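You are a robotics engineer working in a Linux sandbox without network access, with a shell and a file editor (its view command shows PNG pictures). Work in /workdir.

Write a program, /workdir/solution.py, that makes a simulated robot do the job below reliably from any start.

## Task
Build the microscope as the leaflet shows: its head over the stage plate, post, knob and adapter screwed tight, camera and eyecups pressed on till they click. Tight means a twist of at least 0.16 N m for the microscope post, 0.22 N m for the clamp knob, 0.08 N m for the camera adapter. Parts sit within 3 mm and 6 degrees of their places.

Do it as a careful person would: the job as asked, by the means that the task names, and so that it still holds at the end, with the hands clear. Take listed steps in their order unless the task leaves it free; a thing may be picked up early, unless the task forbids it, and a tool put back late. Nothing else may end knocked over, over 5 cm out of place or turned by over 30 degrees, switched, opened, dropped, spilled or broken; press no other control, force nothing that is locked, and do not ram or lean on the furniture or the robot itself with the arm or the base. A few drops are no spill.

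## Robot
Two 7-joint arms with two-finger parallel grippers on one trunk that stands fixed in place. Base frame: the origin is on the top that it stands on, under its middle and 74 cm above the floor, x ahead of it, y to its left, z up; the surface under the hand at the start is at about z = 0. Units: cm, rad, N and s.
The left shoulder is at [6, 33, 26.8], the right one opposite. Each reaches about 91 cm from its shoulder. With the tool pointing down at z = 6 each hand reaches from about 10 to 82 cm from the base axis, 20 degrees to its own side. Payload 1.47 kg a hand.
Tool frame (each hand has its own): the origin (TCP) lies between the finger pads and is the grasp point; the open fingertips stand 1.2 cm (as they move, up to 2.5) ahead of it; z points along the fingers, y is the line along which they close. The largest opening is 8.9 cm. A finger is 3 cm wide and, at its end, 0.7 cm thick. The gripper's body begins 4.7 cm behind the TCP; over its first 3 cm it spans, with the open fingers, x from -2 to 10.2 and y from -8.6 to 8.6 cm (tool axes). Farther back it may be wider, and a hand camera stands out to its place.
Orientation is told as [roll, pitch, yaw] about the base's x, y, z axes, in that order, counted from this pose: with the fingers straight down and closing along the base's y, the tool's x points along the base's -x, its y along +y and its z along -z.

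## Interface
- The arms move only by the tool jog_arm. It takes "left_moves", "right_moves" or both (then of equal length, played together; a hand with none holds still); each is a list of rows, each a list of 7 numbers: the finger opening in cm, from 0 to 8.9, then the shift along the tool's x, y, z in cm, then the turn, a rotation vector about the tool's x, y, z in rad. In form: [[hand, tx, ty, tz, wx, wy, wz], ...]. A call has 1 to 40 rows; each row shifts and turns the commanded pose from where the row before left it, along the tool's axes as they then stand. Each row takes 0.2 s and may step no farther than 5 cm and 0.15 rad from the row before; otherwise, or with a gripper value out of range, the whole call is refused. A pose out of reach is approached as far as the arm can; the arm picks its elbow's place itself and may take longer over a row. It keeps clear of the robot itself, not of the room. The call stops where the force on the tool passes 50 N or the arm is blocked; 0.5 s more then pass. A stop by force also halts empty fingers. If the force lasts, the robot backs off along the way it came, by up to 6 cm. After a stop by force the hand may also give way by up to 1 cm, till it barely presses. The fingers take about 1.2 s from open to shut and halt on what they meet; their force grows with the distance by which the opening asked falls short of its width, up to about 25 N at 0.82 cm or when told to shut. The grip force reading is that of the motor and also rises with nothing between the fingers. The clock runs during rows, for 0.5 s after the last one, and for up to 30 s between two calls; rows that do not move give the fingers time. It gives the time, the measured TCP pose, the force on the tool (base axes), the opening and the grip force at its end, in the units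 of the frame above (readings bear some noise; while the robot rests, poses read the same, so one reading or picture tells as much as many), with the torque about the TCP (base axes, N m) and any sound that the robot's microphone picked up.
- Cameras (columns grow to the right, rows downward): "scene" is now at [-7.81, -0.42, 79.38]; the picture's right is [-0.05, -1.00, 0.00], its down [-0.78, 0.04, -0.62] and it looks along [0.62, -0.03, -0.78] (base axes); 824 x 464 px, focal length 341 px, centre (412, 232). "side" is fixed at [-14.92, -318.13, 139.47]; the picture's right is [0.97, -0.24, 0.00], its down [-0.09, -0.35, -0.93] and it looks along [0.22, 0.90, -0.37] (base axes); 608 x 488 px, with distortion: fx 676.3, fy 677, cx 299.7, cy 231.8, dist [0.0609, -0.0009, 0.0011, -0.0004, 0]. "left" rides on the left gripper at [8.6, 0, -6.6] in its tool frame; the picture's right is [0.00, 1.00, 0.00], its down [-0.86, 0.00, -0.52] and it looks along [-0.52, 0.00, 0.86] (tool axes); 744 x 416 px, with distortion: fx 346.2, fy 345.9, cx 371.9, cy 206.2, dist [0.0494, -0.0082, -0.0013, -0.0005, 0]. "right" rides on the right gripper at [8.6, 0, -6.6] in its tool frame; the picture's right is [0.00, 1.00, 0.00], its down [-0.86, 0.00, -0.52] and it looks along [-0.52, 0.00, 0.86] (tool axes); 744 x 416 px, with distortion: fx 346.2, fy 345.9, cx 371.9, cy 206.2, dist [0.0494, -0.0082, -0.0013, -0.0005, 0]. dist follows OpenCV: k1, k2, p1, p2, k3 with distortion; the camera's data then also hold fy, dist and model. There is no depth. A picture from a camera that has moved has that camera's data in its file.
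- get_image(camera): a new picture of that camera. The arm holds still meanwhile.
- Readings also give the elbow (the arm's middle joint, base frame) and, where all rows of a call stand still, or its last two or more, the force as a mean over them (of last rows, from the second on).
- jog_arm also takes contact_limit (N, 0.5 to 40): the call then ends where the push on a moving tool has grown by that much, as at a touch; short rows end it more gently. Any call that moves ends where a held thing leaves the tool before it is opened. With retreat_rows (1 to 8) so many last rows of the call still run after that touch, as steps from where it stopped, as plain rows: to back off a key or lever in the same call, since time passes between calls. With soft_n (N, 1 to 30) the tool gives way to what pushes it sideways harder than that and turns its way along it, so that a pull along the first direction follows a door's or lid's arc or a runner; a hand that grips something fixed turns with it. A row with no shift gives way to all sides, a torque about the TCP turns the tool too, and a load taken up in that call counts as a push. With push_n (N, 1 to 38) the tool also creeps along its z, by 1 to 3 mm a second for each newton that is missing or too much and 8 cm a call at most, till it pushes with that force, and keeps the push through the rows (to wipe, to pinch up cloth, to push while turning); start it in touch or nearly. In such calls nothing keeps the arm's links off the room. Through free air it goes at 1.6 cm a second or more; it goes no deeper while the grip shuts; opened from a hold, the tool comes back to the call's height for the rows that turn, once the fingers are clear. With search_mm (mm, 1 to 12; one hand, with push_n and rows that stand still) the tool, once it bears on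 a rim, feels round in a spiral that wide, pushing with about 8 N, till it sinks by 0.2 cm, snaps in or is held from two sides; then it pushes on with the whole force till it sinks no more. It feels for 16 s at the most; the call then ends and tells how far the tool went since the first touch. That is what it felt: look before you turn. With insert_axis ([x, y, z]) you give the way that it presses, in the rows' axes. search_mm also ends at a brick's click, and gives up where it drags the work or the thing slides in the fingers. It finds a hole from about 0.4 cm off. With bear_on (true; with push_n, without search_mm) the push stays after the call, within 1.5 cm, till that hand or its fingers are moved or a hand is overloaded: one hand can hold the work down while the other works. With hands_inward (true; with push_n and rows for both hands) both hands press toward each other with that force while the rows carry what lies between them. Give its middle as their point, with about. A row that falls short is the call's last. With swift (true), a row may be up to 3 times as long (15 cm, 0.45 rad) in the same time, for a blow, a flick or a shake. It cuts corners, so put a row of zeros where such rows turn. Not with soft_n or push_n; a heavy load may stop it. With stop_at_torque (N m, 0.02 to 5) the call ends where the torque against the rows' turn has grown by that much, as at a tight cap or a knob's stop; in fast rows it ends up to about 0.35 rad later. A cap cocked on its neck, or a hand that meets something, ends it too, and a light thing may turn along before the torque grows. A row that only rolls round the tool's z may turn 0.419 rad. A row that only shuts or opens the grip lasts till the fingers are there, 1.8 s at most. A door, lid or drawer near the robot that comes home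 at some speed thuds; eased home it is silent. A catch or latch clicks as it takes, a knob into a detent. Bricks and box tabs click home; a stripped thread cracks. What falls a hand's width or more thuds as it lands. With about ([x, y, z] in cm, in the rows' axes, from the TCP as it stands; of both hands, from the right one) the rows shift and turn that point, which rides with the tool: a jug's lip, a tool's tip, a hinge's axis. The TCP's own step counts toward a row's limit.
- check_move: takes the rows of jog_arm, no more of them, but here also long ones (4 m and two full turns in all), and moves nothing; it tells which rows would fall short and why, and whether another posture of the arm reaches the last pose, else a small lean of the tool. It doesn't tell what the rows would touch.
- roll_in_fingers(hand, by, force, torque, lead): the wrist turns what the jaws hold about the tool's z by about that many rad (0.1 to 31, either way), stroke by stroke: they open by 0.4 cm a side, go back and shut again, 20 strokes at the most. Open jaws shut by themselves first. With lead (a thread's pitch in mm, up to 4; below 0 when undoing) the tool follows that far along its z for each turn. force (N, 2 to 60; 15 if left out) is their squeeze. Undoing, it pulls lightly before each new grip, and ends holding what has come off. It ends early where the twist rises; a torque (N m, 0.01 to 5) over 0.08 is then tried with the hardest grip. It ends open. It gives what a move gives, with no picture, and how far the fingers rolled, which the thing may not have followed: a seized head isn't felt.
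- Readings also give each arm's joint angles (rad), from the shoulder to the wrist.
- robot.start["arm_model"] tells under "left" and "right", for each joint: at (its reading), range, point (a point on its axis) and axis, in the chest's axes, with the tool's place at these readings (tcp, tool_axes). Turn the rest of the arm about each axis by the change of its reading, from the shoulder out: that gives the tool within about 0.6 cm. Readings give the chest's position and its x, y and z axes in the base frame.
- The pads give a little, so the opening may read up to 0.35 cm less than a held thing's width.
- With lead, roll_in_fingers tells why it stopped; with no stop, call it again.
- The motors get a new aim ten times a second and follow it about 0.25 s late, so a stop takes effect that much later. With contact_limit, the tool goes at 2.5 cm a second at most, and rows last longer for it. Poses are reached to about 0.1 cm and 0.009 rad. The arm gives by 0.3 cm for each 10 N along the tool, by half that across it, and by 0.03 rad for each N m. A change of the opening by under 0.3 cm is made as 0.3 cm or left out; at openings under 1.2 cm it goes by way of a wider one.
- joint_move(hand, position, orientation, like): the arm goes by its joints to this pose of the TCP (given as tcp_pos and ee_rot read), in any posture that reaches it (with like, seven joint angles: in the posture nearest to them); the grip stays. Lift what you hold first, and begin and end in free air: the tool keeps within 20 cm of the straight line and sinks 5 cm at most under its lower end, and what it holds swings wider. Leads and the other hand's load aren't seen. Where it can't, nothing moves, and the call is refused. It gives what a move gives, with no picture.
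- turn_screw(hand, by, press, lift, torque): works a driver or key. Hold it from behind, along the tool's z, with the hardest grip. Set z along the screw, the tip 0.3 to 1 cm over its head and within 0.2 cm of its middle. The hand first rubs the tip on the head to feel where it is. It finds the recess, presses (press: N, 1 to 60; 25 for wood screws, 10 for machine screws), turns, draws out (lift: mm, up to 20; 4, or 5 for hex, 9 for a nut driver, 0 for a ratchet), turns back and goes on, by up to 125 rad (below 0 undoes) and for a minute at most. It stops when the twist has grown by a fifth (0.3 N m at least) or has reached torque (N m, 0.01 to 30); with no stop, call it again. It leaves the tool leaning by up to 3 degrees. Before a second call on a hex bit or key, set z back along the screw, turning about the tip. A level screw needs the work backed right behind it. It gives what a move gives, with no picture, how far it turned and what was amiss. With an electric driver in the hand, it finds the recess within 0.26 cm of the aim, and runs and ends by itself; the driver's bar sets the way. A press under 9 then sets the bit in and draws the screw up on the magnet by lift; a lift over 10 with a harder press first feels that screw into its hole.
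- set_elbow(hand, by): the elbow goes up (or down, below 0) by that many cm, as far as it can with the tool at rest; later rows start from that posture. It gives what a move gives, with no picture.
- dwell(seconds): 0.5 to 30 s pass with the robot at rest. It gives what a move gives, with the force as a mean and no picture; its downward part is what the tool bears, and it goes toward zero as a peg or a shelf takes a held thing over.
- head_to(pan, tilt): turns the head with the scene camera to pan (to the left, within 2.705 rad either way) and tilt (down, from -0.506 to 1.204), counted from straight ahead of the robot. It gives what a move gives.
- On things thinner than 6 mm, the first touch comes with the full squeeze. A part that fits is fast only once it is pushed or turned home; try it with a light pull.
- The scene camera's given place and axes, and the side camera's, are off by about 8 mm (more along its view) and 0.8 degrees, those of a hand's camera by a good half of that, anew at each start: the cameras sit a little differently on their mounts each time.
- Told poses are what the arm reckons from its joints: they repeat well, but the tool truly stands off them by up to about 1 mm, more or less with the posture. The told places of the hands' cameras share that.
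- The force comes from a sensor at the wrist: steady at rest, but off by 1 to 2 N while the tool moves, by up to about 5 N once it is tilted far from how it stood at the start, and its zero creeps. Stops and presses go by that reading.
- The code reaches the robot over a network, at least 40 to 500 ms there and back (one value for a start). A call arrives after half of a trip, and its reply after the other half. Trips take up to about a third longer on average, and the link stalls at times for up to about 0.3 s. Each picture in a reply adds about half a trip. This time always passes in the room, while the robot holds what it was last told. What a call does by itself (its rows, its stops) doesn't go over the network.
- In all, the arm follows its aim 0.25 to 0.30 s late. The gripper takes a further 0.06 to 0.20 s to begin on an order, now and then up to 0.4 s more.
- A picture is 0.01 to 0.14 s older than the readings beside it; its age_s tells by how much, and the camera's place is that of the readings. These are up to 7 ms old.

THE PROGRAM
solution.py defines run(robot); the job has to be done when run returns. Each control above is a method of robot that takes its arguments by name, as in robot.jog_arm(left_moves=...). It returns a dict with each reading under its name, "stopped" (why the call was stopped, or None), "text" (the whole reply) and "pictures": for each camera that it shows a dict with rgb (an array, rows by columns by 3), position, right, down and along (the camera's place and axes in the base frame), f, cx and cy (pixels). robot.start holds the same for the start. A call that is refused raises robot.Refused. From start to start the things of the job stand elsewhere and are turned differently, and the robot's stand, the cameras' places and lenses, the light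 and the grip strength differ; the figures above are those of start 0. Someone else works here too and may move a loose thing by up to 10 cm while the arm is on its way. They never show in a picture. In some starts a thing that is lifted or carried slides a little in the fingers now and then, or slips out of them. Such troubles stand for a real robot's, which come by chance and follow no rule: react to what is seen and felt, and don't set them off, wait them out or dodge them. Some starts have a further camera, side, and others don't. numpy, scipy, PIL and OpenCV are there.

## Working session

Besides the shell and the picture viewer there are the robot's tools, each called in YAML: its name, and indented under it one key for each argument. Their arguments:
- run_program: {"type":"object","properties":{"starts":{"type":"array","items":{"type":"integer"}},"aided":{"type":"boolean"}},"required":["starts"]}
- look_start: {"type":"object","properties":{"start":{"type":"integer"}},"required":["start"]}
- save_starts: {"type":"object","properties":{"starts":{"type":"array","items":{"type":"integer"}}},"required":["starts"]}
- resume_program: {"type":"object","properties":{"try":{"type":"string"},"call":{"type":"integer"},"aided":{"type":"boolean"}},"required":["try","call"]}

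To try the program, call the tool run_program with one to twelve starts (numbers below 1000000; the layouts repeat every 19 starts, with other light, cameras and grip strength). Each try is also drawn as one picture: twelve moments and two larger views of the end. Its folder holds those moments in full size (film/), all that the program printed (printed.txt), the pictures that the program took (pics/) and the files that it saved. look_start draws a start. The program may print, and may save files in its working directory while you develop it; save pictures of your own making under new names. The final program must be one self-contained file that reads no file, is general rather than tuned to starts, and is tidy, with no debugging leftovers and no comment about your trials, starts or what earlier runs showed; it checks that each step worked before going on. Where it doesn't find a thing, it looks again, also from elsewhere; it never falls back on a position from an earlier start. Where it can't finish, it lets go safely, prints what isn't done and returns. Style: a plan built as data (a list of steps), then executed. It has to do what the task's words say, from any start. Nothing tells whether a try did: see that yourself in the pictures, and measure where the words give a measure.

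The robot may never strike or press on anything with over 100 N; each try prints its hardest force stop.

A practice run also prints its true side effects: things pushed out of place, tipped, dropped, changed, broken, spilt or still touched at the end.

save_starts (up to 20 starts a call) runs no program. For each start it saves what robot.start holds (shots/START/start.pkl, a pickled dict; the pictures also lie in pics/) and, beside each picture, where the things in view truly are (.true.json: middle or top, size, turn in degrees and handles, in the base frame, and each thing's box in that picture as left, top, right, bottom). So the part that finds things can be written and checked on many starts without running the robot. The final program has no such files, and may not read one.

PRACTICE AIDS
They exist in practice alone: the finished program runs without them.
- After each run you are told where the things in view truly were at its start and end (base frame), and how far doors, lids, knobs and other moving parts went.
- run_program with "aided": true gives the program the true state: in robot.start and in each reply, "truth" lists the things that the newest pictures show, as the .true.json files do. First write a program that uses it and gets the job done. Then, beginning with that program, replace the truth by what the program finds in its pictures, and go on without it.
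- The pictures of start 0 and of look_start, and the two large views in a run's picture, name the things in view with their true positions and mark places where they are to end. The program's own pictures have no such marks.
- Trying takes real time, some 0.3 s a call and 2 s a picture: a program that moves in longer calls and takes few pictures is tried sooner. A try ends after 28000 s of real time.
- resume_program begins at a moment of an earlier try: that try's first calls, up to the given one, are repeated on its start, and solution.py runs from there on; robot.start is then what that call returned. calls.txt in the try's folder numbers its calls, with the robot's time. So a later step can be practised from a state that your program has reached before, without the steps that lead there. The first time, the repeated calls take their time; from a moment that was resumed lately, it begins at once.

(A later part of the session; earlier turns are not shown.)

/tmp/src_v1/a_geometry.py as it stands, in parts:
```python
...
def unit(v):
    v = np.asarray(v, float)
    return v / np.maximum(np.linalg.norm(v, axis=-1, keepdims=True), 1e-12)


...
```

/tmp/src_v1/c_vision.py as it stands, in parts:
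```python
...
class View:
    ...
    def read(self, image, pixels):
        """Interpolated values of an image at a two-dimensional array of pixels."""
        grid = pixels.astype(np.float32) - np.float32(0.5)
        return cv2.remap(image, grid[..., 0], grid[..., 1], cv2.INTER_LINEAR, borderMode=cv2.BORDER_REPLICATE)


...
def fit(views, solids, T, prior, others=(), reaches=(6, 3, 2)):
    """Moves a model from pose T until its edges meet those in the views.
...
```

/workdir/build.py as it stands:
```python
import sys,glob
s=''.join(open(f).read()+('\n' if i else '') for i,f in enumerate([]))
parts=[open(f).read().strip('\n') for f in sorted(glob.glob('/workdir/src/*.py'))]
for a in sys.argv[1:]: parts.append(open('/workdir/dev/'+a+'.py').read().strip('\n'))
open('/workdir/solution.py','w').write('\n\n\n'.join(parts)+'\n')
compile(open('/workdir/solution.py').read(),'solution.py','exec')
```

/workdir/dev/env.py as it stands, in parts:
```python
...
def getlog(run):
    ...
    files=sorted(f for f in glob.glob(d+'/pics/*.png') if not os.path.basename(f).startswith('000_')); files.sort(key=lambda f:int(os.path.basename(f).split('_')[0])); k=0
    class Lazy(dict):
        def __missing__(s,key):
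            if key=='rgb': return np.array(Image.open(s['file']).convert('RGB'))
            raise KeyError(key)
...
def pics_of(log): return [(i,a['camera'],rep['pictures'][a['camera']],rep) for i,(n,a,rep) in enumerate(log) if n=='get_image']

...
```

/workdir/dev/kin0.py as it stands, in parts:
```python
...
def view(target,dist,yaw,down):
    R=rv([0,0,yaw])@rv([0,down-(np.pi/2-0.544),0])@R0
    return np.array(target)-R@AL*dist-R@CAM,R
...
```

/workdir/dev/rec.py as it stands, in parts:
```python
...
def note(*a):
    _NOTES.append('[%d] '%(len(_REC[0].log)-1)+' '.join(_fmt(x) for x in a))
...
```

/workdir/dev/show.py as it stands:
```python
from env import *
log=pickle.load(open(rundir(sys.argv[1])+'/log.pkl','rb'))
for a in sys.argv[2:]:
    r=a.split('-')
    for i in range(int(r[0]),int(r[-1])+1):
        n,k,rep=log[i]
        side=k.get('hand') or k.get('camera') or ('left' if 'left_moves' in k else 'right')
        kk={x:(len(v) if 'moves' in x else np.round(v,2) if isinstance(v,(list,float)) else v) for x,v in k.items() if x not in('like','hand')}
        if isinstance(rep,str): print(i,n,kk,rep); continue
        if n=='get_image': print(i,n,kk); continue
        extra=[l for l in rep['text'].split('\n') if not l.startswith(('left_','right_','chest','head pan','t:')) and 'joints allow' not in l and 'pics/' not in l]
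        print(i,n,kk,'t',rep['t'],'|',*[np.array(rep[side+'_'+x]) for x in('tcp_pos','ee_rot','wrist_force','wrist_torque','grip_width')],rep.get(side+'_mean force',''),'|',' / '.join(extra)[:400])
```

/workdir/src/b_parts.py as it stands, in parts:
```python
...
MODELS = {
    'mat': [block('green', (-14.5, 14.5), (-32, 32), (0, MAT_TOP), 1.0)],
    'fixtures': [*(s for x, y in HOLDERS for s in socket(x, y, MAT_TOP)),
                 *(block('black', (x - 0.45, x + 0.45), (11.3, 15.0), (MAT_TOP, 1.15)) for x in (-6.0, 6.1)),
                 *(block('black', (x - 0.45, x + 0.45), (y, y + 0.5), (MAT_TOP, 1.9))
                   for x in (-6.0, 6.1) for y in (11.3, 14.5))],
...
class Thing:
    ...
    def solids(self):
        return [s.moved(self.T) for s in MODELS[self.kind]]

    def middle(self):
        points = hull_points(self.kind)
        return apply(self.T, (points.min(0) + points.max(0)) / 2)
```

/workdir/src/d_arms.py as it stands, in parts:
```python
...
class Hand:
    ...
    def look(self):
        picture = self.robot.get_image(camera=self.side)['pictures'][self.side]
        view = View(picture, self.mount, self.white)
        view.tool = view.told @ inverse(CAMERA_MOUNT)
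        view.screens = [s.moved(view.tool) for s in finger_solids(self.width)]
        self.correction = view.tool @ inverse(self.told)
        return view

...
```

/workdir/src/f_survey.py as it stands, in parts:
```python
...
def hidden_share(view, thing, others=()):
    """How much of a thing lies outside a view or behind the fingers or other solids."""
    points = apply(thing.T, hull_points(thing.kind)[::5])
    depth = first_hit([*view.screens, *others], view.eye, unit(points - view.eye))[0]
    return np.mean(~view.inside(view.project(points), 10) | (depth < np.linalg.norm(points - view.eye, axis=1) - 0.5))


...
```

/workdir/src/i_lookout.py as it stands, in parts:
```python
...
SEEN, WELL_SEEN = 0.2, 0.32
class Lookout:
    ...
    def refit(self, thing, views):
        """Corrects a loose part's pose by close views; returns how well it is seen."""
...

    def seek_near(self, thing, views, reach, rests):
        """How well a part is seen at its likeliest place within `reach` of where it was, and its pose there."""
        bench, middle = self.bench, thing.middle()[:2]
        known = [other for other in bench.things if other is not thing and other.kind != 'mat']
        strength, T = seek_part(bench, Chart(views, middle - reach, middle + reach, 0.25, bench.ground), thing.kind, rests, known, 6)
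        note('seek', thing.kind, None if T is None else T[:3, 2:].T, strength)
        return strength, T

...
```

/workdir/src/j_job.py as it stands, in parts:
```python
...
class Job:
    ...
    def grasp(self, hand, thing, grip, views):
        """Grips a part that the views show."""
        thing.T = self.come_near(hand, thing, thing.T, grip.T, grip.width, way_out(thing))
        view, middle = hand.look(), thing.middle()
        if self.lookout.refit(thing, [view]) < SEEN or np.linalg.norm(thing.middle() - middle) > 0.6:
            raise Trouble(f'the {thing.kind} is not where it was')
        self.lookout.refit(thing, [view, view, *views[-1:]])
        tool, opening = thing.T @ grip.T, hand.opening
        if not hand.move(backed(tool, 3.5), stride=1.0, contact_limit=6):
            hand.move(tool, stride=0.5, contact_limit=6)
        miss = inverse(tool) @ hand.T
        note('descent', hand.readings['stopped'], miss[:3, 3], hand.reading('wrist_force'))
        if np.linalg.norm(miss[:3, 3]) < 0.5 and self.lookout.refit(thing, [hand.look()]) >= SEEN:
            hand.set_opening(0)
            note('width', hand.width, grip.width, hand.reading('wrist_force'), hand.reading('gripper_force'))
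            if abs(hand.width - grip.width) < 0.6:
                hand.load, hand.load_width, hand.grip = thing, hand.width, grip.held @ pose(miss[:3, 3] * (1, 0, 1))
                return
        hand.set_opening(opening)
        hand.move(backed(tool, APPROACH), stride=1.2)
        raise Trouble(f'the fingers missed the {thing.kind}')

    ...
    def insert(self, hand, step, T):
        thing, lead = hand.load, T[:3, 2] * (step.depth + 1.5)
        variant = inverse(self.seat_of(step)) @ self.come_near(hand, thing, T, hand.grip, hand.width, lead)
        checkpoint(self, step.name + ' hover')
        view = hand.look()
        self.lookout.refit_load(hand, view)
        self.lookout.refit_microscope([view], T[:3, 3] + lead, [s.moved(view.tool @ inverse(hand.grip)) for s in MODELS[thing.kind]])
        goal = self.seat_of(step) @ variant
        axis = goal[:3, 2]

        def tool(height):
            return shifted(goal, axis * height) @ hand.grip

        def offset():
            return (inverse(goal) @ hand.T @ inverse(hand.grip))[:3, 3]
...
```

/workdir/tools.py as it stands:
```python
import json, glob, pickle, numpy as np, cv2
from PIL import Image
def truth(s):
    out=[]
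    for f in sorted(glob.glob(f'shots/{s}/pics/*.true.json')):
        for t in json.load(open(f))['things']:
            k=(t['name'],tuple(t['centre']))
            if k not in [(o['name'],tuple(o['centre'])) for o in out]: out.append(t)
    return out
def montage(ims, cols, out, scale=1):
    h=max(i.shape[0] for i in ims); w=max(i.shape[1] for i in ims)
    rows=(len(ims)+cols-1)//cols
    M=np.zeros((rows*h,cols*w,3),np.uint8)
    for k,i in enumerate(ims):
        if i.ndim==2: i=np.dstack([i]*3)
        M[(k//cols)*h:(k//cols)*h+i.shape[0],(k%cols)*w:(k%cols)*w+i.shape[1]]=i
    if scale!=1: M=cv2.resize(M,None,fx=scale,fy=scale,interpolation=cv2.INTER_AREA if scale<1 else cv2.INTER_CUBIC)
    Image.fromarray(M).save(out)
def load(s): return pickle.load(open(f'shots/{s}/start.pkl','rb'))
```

resume_program:
  try: "010_start23"
  call: 216

```text
start 23: the program ran to its end; ended at 730 s after 119 calls; force stops 0; side effects: none; picture: runs/014_start23/film.png
truly, at the start (base frame, cm): stage plate middle [45.2, 32.5, 1.1], turned 130.0 degrees; spot lamp middle [56.4, -23.5, 1.5], turned -53.0 degrees; spot lamp middle [65.9, -3.7, 1.5], turned -39.0 degrees; spacer sleeve middle [60.6, -13.8, 6.2], turned 102.0 degrees; focus arm middle [45.9, -13.5, 3.7], turned 90.0 degrees; microscope head middle [45.2, -24.2, 6.6], turned 90.0 degrees; eyepiece middle [41.5, 21.5, 3.2], turned 90.0 degrees; eyepiece middle [48.0, 21.5, 3.2], turned 90.0 degrees; microscope post middle [51.3, 15.2, 2.4], turned 90.0 degrees; clamp knob middle [67.1, 22.1, 1.4], turned 10.0 degrees; eyecup middle [54.7, 21.5, 1.5], turned 90.0 degrees; eyecup middle [61.5, 21.5, 1.5], turned 90.0 degrees; camera adapter middle [68.8, 13.1, 1.9], turned -106.0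 degrees; microscope camera middle [53.1, 35.4, 2.3], turned -84.0 degrees; microscope leaflet middle [20.7, 3.4, 13.3], turned 82.0 degrees; microscope base middle [51.5, 2.0, 2.2], turned 90.0 degrees
truly, at the end (base frame, cm): stage plate middle [51.8, 1.7, 2.7], turned 98.0 degrees; spot lamp middle [51.6, -3.2, 6.1], turned 88.0 degrees; spot lamp middle [52.0, 6.7, 6.1], turned -92.0 degrees; spacer sleeve middle [43.4, 2.0, 7.8], turned 144.0 degrees; focus arm middle [48.3, 2.1, 16.2], turned 91.0 degrees; microscope head middle [45.2, -24.2, 6.6], turned 90.0 degrees; eyepiece middle [41.5, 21.5, 3.2], turned 90.0 degrees; eyepiece middle [48.0, 21.5, 3.2], turned 90.0 degrees; microscope post middle [43.4, 2.0, 11.4], turned 131.0 degrees; clamp knob middle [47.5, -16.5, 1.7], turned -53.0 degrees; eyecup middle [54.7, 21.5, 1.5], turned 90.0 degrees; eyecup middle [61.5, 21.5, 1.5], turned 90.0 degrees; camera adapter middle [68.8, 13.1, 1.9], turned -106.0 degrees; microscope base middle [51.2, 1.8, 2.2], turned 88.0 degrees; work tray middle [51.5, 2.0, 1.1], turned 90.0 degrees; microscope leaflet middle [20.7, 3.4, 13.3], turned 82.0 degrees
n.py", line 1715, in install
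    raise Trouble('too many tries')
<run_path>.Trouble: too many tries

cpu 42
```

```bash
cd /workdir && cut -c1-230 runs/014*/notes.txt | tail -n +23 | grep -v "refit\|descent\|lifted"
```

```text
[38] seek knob [[  0.     0.     1.  ] /  [ 47.32 -16.44   0.69]] 0.54
[38] leg knob left 1 6.61 [ 53.02 -14.47   0.7 ] False
[48] leg knob left 1 6.59 [ 53.02 -14.47   0.7 ] False
[55] TROUBLE the fingers missed the knob None
[55] leg knob left 1 6.50 [ 53.02 -14.47   0.7 ] False
[62] leg knob left 1 6.61 [ 53.02 -14.47   0.7 ] False
[69] TROUBLE the fingers missed the knob None
[69] leg knob left 1 6.56 [ 53.02 -14.47   0.7 ] False
[76] leg knob left 1 6.61 [ 53.02 -14.47   0.7 ] False
[83] TROUBLE the fingers missed the knob None
[83] leg knob left 1 6.52 [ 53.02 -14.47   0.7 ] False
[90] leg knob left 1 6.73 [ 53.02 -14.47   0.7 ] False
[97] TROUBLE the fingers missed the knob None
[97] leg knob left 1 6.50 [ 53.02 -14.47   0.7 ] False
[105] leg knob left 1 6.54 [ 53.02 -14.47   0.7 ] False
[112] TROUBLE the fingers missed the knob None
[112] leg knob left 1 6.45 [ 53.02 -14.47   0.7 ] False
[119] Traceback (most recent call last): /   File "solution.py", line 1787, in run /     try: _run(r) /          ~~~~^^^ /   File "solution.py", line 1744, in run /     go(restore(robot,state,start),'clamp knob') /     ~~^^^^^^^^^
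```

```bash
cd /workdir && cut -c1-230 runs/014*/notes.txt | sed -n 24,40p; python3 dev/show.py 14 50-55; python3 - <<'E'
import sys; sys.path.insert(0,'dev')
from env import *
P=pics_of(getlog(14)); ims=[p['rgb'] for i,c,p,r in P if 44<i<56]; montage(ims,2,'pics/m1.png')
E
```

```text
[38] refit knob [-0. -0. -0.] up [-0.01 -0.    1.  ] 0.54
[38] leg knob left 1 6.61 [ 53.02 -14.47   0.7 ] False
[48] refit knob [ 0.19 -0.04 -0.01] up [-0.01 -0.    1.  ] 0.59
[48] leg knob left 1 6.59 [ 53.02 -14.47   0.7 ] False
[51] refit knob [ 0.   -0.01  0.07] up [-0.    0.02  1.  ] 0.71
[51] refit knob [ 0.    0.01 -0.01] up [0.01 0.02 1.  ] 0.68
[53] descent None [ 0.05 -0.06  0.06] [ 0.2 -0.3 -0.3]
[54] refit knob [0. 0. 0.] up [0.01 0.02 1.  ] 0.00
[55] TROUBLE the fingers missed the knob None
[55] leg knob left 1 6.50 [ 53.02 -14.47   0.7 ] False
[62] refit knob [-0.02 -0.04 -0.05] up [0.   0.01 1.  ] 0.56
[62] leg knob left 1 6.61 [ 53.02 -14.47   0.7 ] False
[65] refit knob [0.04 0.03 0.06] up [0.01 0.02 1.  ] 0.73
[65] refit knob [ 0.01  0.03 -0.05] up [0.02 0.02 1.  ] 0.68
[67] descent None [-0.02  0.04  0.04] [ 0.6 -0.2  0. ]
[68] refit knob [0. 0. 0.] up [0.02 0.02 1.  ] 0.00
[69] TROUBLE the fingers missed the knob None
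50 joint_move {'position': array([ 48.08, -14.67,  10.32]), 'orientation': array([0.01, 0.25, 1.31])} t 604.0 | [ 48.08 -14.7   10.32] [0.01 0.26 1.31] [ 0.1 -0.1 -0.7] [-0.01 -0.01 -0.02] 4.96  | 
51 get_image {'camera': 'left'}
52 jog_arm {'left_moves': 4, 'contact_limit': 6} t 606.4 | [ 47.79 -15.51   6.93] [0.01 0.24 1.31] [ 0.3 -0.6 -0.5] [ 0.07  0.03 -0.03] 4.96  | 
53 jog_arm {'left_moves': 8, 'contact_limit': 6} t 608.7 | [ 47.59 -16.48   3.49] [0.02 0.23 1.32] [ 0.2 -0.3 -0.3] [ 0.03  0.02 -0.03] 4.96  | 
54 get_image {'camera': 'left'}
55 jog_arm {'left_moves': 6} t 610.7 | [ 48.11 -14.72  10.29] [0.02 0.24 1.31] [ 0.3 -0.5 -0.6] [ 0.05  0.03 -0.04] 4.96  | Traceback (most recent call last):
  File "<stdin>", line 3, in <module>
  File "/workdir/dev/env.py", line 26, in getlog
    rep['pictures'][c]=Lazy(p,file=files[k]); assert files[k].endswith(c+'.png'),(files[k],c); k+=1
                                                     ~~~~~~~~~~~~~~~~~^^^^^^^^^^
AssertionError: ('/workdir/runs/014_start23/pics/273_left.png', 'right')
```

View /workdir/pics/m1.png

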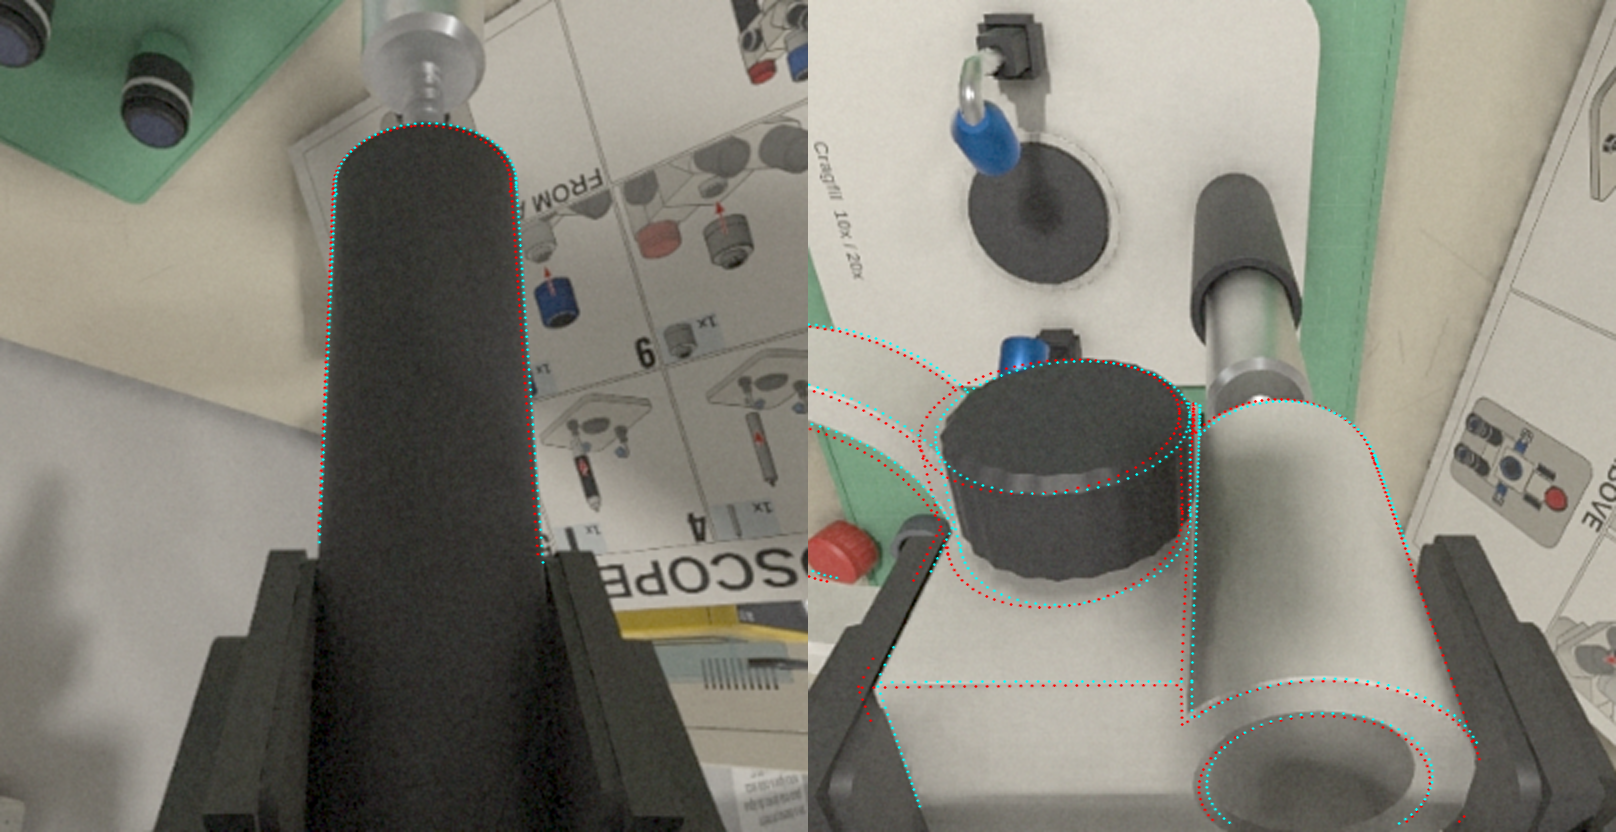

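```bash
cd /workdir && rm pics/m1.png; ls runs/014*/pics | grep png | head -30 | tr '\n' ' '; python3 - <<'E'
import pickle
log=pickle.load(open('/workdir/runs/014_start23/log.pkl','rb'))
print([(i,list(r['pictures'])) for i,(n,a,r) in enumerate(log) if isinstance(r,dict) and r.get('pictures')][:14])
print([ (k,v) for k,v in log[2][2]['pictures']['left'].items() if k in('file','path','name')], log[2][2]['text'], list(log[2][2]['pictures']['left']))
E
```

```text
258_left.png 260_left.png 262_left.png 265_left.png 268_left.png 273_left.png 284_right.png 286_right.png 289_right.png 292_right.png 295_right.png 297_right.png 304_left.png 308_left.png 311_left.png 314_left.png 320_left.png 323_left.png 326_left.png 329_left.png 334_left.png 338_left.png 341_left.png 344_left.png 349_left.png 352_left.png 355_left.png 359_left.png 364_left.png 368_left.png [(0, ['left']), (2, ['left']), (4, ['left']), (7, ['left']), (10, ['left']), (15, ['left']), (25, ['right']), (27, ['right']), (30, ['right']), (33, ['right']), (36, ['right']), (38, ['right']), (44, ['left']), (48, ['left'])]
[] taken ['position', 'right', 'down', 'along', 'f', 'cx', 'cy', 'fy', 'dist', 'model', 'age_s']
```

```bash
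cd /workdir && python3 - <<'E'
p='dev/env.py'; s=open(p).read()
s=s.replace("    class Lazy(dict):","    k=len(files)-sum(len(r['pictures']) for n,a,r in log[1:] if isinstance(r,dict) and r.get('pictures'))\n    class Lazy(dict):")
open(p,'w').write(s)
E
cat > dev/pics.py <<'E'
from env import *
P=pics_of(getlog(sys.argv[1])); want=list(map(int,sys.argv[2:])); ims=[]
for i,c,p,r in P:
    if i in want:
        im=(255*(p['rgb']/255.)**0.75).astype(np.uint8); cv2.putText(im,str(i),(4,20),0,0.7,(255,0,0),2); ims.append(im)
montage(ims,2,'pics/m1.png')
E
python3 dev/pics.py 14 51 54
```

```text
(no output)
```

View /workdir/pics/m1.png

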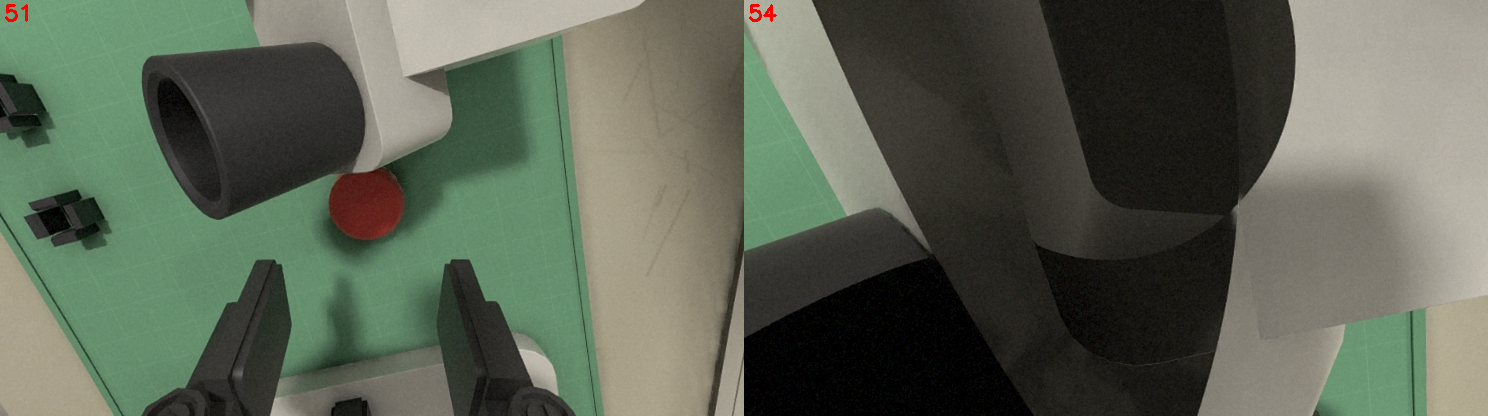

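```bash
cd /workdir && python3 - <<'E'
p='src/j_job.py'; s=open(p).read()
s=s.replace('''        view, middle = hand.look(), thing.middle()
        if self.lookout.refit(thing, [view]) < SEEN or np.linalg.norm(thing.middle() - middle) > 0.6:
            raise''','''        view = hand.look()
        if self.lookout.is_gone(thing, view):
            raise''')
s=s.replace("self.lookout.refit(thing, [hand.look()]) >= SEEN:","not self.lookout.is_gone(thing, hand.look()):")
open(p,'w').write(s)
p='src/i_lookout.py'; s=open(p).read()
s=s.replace('''    def seek_near(self''','''    def is_gone(self, thing, view):
        """Whether a view that should show a part shows that it is no longer in its place."""
        others = self.bench.solids([thing])
        if hidden_share(view, thing, others) > 0.6:
            return False
        T, strength = fit(view and [view], MODELS[thing.kind], thing.T, np.array([0.3, 0.3, 0.3, 0.01, 0.01, 0.01]), others)
        note('there', thing.kind, (T - thing.T)[:3, 3], strength)
        return strength < 0.15 or np.linalg.norm(np.cross(T[:3, 3] - thing.T[:3, 3], unit(thing.middle() - view.eye))) > 0.4

    def seek_near(self'''.replace("view and [view]","[view]"))
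open(p,'w').write(s)
E
python3 dev/resume.py 10 'clamp knob'
```

```text
010_start23 call 216 refused before 0 t 523.1
```

resume_program:
  try: "010_start23"
  call: 216

```text
start 23: the program ran to its end; ended at 1289 s after 335 calls; force stops 0; side effects: none; picture: runs/015_start23/film.png
truly, at the start (base frame, cm): stage plate middle [45.2, 32.5, 1.1], turned 130.0 degrees; spot lamp middle [56.4, -23.5, 1.5], turned -53.0 degrees; spot lamp middle [65.9, -3.7, 1.5], turned -39.0 degrees; spacer sleeve middle [60.6, -13.8, 6.2], turned 102.0 degrees; focus arm middle [45.9, -13.5, 3.7], turned 90.0 degrees; microscope head middle [45.2, -24.2, 6.6], turned 90.0 degrees; eyepiece middle [41.5, 21.5, 3.2], turned 90.0 degrees; eyepiece middle [48.0, 21.5, 3.2], turned 90.0 degrees; microscope post middle [51.3, 15.2, 2.4], turned 90.0 degrees; clamp knob middle [67.1, 22.1, 1.4], turned 10.0 degrees; eyecup middle [54.7, 21.5, 1.5], turned 90.0 degrees; eyecup middle [61.5, 21.5, 1.5], turned 90.0 degrees; camera adapter middle [68.8, 13.1, 1.9], turned -106.0 degrees; microscope camera middle [53.1, 35.4, 2.3], turned -84.0 degrees; microscope leaflet middle [20.7, 3.4, 13.3], turned 82.0 degrees; microscope base middle [51.5, 2.0, 2.2], turned 90.0 degrees
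truly, at the end (base frame, cm): stage plate middle [51.8, 1.7, 2.7], turned 98.0 degrees; spot lamp middle [51.6, -3.2, 6.1], turned 88.0 degrees; spot lamp middle [51.9, 6.7, 6.1], turned -92.0 degrees; spacer sleeve middle [43.4, 1.9, 7.8], turned 144.0 degrees; focus arm middle [48.2, 2.1, 16.3], turned 92.0 degrees; microscope head middle [53.9, 2.3, 17.0], turned 93.0 degrees; eyepiece middle [58.9, 5.6, 22.3], turned -138.0 degrees; eyepiece middle [59.2, -0.6, 22.3], turned -175.0 degrees; clamp knob middle [43.4, 2.0, 20.2], turned -142.0 degrees; eyecup middle [54.7, 21.5, 1.5], turned 90.0 degrees; eyecup middle [61.5, 21.3, 1.5], turned 93.0 degrees; camera adapter middle [51.7, 2.2, 21.8], turned -118.0 degrees; microscope camera middle [51.7, 2.2, 24.8], turned -64.0 degrees; microscope base middle [51.2, 1.7, 2.2], turned 88.0 degrees; work tray middle [51.5, 2.0, 1.1], turned 90.0 degrees; microscope leaflet middle [20.7, 3.4, 13.3], turned 82.0 degrees
n.py", line 1724, in install
    raise Trouble('too many tries')
<run_path>.Trouble: too many tries

cpu 74
```

```bash
cd /workdir && cut -c1-230 runs/015*/notes.txt | tail -n +33 | grep -v "refit\|descent\|lifted\|there\|leg"
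```

```text
[58] load knob [0.05 0.01 0.06] [-0.   -0.03 -0.  ] sight 0.07 0.61
[61] put down stopped in row 8 (le [ 0.07 -0.05  0.04] [-0.4  0.5  2.5]
[78] width 3.56 3.56 [-0.1 -0.5  0.3] 26.8
[81] == clamp knob hover t 657.00
[82] load knob [0.01 0.01 0.01] [ 0.   -0.03 -0.  ] sight 0.17 0.56
[82] microscope [-0.25 -0.02 -0.  ] 0.00 0.37
[83] above  [-0.04 -0.02  1.48] [ 0.2 -0.4 -0.4] [0.09 0.   0.  ] 3.56 []
[84] insert 6 (right hand): the force on the tool changed by as much as was asked; the commanded  [-0.06  0.02  0.74] [ 0.3 -0.5  0.6] [ 0.08 -0.02  0.01] 3.56 []
[85] press  [-0.07  0.01  0.74] [-0.8 -1.5  4.4] [ 0.03  0.02 -0.02] 3.56 []
[85] == clamp knob touch t 661.60
[86] search 3 (right hand): it sank and bears again, or is held from two sides; the commanded pos [-0.06  0.02  0.73] [ 1.3  1.4 -0.5] [ 0.02 -0.03  0.01] 3.56 []
[87] roll  [-0.21 -0.14  0.29] [ 0.  -0.2 -0.4] [ 0.06 -0.04  0.  ] 5.21 ['fingers rolled: 17.628']
[88] roll  [-0.12 -0.1   0.  ] [-0.2 -0.5 -0.4] [ 0.11 -0.09 -0.01] 5.21 ['fingers rolled: 15.708']
[89] roll e wrist rose to the torque asked for [-0.01  0.02 -0.04] [ 0.  -0.6 -0.4] [ 0.13 -0.05 -0.01] 5.24 ['fingers rolled: 4.939']
[95] microscope [ 0.01  0.03 -0.05] 0.00 0.40
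[95] seated clamp knob [ 0.02 -0.1  -0.04] [ 0.  0. -0.] 0.71
[95] == head t 846.50
[106] width 5.80 5.80 [-2.3  1.8  3. ] 26.7
[109] == head hover t 866.50
[110] load head [0.02 0.06 0.02] [ 0. -0. -0.] sight 0.08 0.36
[110] microscope [-0.06  0.08  0.  ] 0.02 0.47
[111] above  [0.08 0.05 4.46] [-0.1 -0.5 -6.7] [0.11 0.05 0.  ] 5.80 []
[112] insert  [ 0.08 -0.04  0.14] [-0.1  0.  -5.5] [0.09 0.   0.01] 5.80 []
[113] press  [ 0.09 -0.02  0.12] [-1.4 -0.9 -1.9] [ 0.04 -0.07 -0.03] 5.80 []
[113] == head touch t 874.50
[119] microscope [-0.03  0.06 -0.03] -0.01 0.51
[119] seated head [ 0.01 -0.08  0.08] [ 0. -0. -0.] 0.59
[119] == camera adapter t 882.70
[133] width 3.35 3.40 [ 0.9 -0.3 -0.2] 26.7
[136] == camera adapter hover t 911.90
[137] load adapter [0.02 0.   0.03] [-0. -0. -0.] sight 0.07 0.60
[137] microscope [ 0.2  -0.02  0.09] 0.01 0.50
[138] above  [ 0.05 -0.07  1.19] [ 1.  -0.6 -0.6] [0.11 0.13 0.  ] 3.35 []
[139] insert 6 (left hand): the force on the tool changed by as much as was asked; the commanded p [-0.   -0.02  0.24] [0.3 0.3 0.3] [0.05 0.08 0.01] 3.35 []
[140] press  [-0.03 -0.03  0.23] [-0.9  0.9  4.4] [0.13 0.15 0.  ] 3.35 []
[140] == camera adapter touch t 916.70
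[141] roll e wrist rose to the torque asked for [-0.04  0.04  0.05] [-0.6  0.1  0.7] [ 0.06  0.07 -0.01] 4.99 ['fingers rolled: 11.676']
[147] microscope [ 0.01  0.04 -0.05] -0.00 0.61
[147] seated camera adapter [ 0.02 -0.04  0.02] [-0.01 -0.01 -0.  ] 0.75
[147] == camera t 978.20
[158] width 4.00 3.94 [ 0.6  0.  -0.5] 26.8
[161] == camera hover t 998.80
[162] load camera [-0.01  0.01 -0.01] [-0.    0.01  0.  ] sight 0.07 0.44
[162] microscope [-0.01 -0.03  0.04] 0.00 0.47
[163] above  [ 0.01 -0.05  1.37] [ 0.3 -0.4 -1.1] [ 0.07  0.06 -0.01] 4.00 []
[164] insert 7 (left hand): the force on the tool changed by as much as was asked; the commanded p [-0.04 -0.04  0.34] [ 0.8 -0.9  0. ] [0.06 0.1  0.  ] 4.00 []
[165] press  [-0.09 -0.05  0.31] [ 0.5 -0.4  2.4] [ 0.06  0.07 -0.01] 4.00 []
[165] == camera touch t 1003.50
[166] press 8  [-0.15 -0.06  0.29] [-0.6  0.8  7.9] [ 0.07  0.05 -0.01] 4.00 []
[167] press 14  [-0.16 -0.04  0.27] [-2.2  1.  13.2] [ 0.08  0.11 -0.01] 4.00 []
[168] press 20  [-0.15 -0.04  0.16] [-5.2  3.2 18.4] [ 0.05  0.14 -0.02] 4.00 []
[169] press 28  [-0.18 -0.05  0.15] [-8.6  5.4 28.1] [ 0.15  0.22 -0.03] 4.00 []
[175] microscope [ 0.01 -0.03 -0.06] -0.00 0.50
[175] seated camera [0.03 0.02 0.11] [ 0.01 -0.    0.  ] 0.55
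[175] == left eyepiece t 1019.10
[186] width 3.07 3.08 [ 0.4 -0.2 -0.9] 27.0
[189] == left eyepiece hover t 1043.40
[190] load eyepiece [-0.01 -0.03 -0.02] [ 0.    0.01 -0.  ] sight -0.00 0.48
[190] microscope [0.04 0.05 0.08] 0.00 0.41
[191] above  [ 0.08 -0.09  2.2 ] [ 0.6 -0.1 -1.6] [-0.11  0.06 -0.09] 3.07 []
[192] insert  [ 0.08  0.08 -0.02] [ 1.3 -0.2 -1.6] [-0.07  0.08 -0.14] 3.07 []
[193] press  [ 0.07  0.07 -0.08] [ 3.3 -0.5  1.2] [-0.04  0.09 -0.12] 3.07 []
[193] == left eyepiece touch t 1049.20
[201] microscope [-0.09  0.05 -0.04] 0.01 0.51
[201] seated left eyepiece [0.01 0.   0.03] [0. 0. 0.] 0.62
[201] == right eyepiece t 1062.70
[212] width 3.07 3.08 [ 1.   0.2 -0.8] 27.0
[215] == right eyepiece hover t 1085.90
[216] load eyepiece [-0.02 -0.02 -0.03] [ 0.  0. -0.] sight -0.02 0.42
[216] microscope [ 0.03  0.02 -0.04] 0.00 0.40
[217] above  [ 0.12 -0.05  2.2 ] [ 0.6 -0.1 -1.5] [-0.1   0.05 -0.09] 3.07 []
[218] insert  [ 0.   -0.03 -0.01] [ 0.8 -0.2 -1.1] [-0.06  0.06 -0.12] 3.07 []
[219] press  [ 0.01 -0.01 -0.02] [ 4.9 -1.2  1.7] [-0.09  0.06 -0.09] 3.07 []
[219] == right eyepiece touch t 1091.90
[225] microscope [-0.04 -0.    0.03] 0.00 0.54
[225] seated right eyepiece [-0.01  0.09  0.02] [ 0.01  0.01 -0.  ] 0.59
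[225] == left eyecup t 1099.60
[237] width 1.67 3.44 [0.  1.1 1.6] 27.0
[239] TROUBLE the fingers missed the eyecup None
[249] width 1.77 3.44 [0.5 1.2 2.4] 27.0
[251] TROUBLE the fingers missed the eyecup None
[263] width 1.71 3.44 [-0.6 -1.   0.4] 26.8
[265] TROUBLE the fingers missed the eyecup None
[277] width 1.67 3.44 [-2.1  0.   2.1] 27.0
[279] TROUBLE the fingers missed the eyecup None
[291] width 1.67 3.44 [-1.4  0.6  2.6] 26.4
[293] TROUBLE the fingers missed the eyecup None
[305] width 1.71 3.44 [-1.1 -0.2  2.2] 26.7
[307] TROUBLE the fingers missed the eyecup None
[319] width 1.67 3.44 [-0.7 -0.2  2. ] 27.0
[321] TROUBLE the fingers missed the eyecup None
[333] width 1.67 3.44 [-0.3 -0.5  2. ] 26.9
[335] TROUBLE the fingers missed the eyecup None
[335] Traceback (most recent call last): /   File "solution.py", line 1796, in run /     try: _run(r) /          ~~~~^^^ /   File "solution.py", line 1753, in run /     go(restore(robot,state,start),'clamp knob') /     ~~^^^^^^^^^
```

```bash
cd /workdir && wc -l src/*.py dev/*.py && ls
```

```text
   192 src/a_geometry.py
    72 src/b_parts.py
   275 src/c_vision.py
   246 src/d_arms.py
   172 src/e_bench.py
   134 src/f_survey.py
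   248 src/g_grips.py
    32 src/h_plan.py
   182 src/i_lookout.py
   181 src/j_job.py
    26 dev/armfit.py
    19 dev/ba.py
    21 dev/cam0.py
    63 dev/env.py
    80 dev/geo.py
    22 dev/geo1.py
    18 dev/geo2.py
    45 dev/geo3.py
    18 dev/geo4.py
    15 dev/geo5.py
    42 dev/kin0.py
    34 dev/lib0.py
    10 dev/main_resume.py
    25 dev/main_survey.py
    21 dev/mock.py
     6 dev/pics.py
    44 dev/rec.py
    26 dev/resume.py
    12 dev/show.py
    13 dev/t1.py
    20 dev/t10.py
    15 dev/t2.py
    10 dev/t3.py
    16 dev/t4.py
    15 dev/t5.py
    12 dev/t6.py
     6 dev/t7.py
    35 dev/t8.py
    15 dev/t9.py
     4 dev/v1.py
    10 dev/v2.py
    11 dev/v3.py
    13 dev/v4.py
    15 dev/v5.py
    14 dev/v6.py
    16 dev/x1.py
  2521 total
build.py
dev
pics
runs
shots
solution.py
src
start0
tools.py
```

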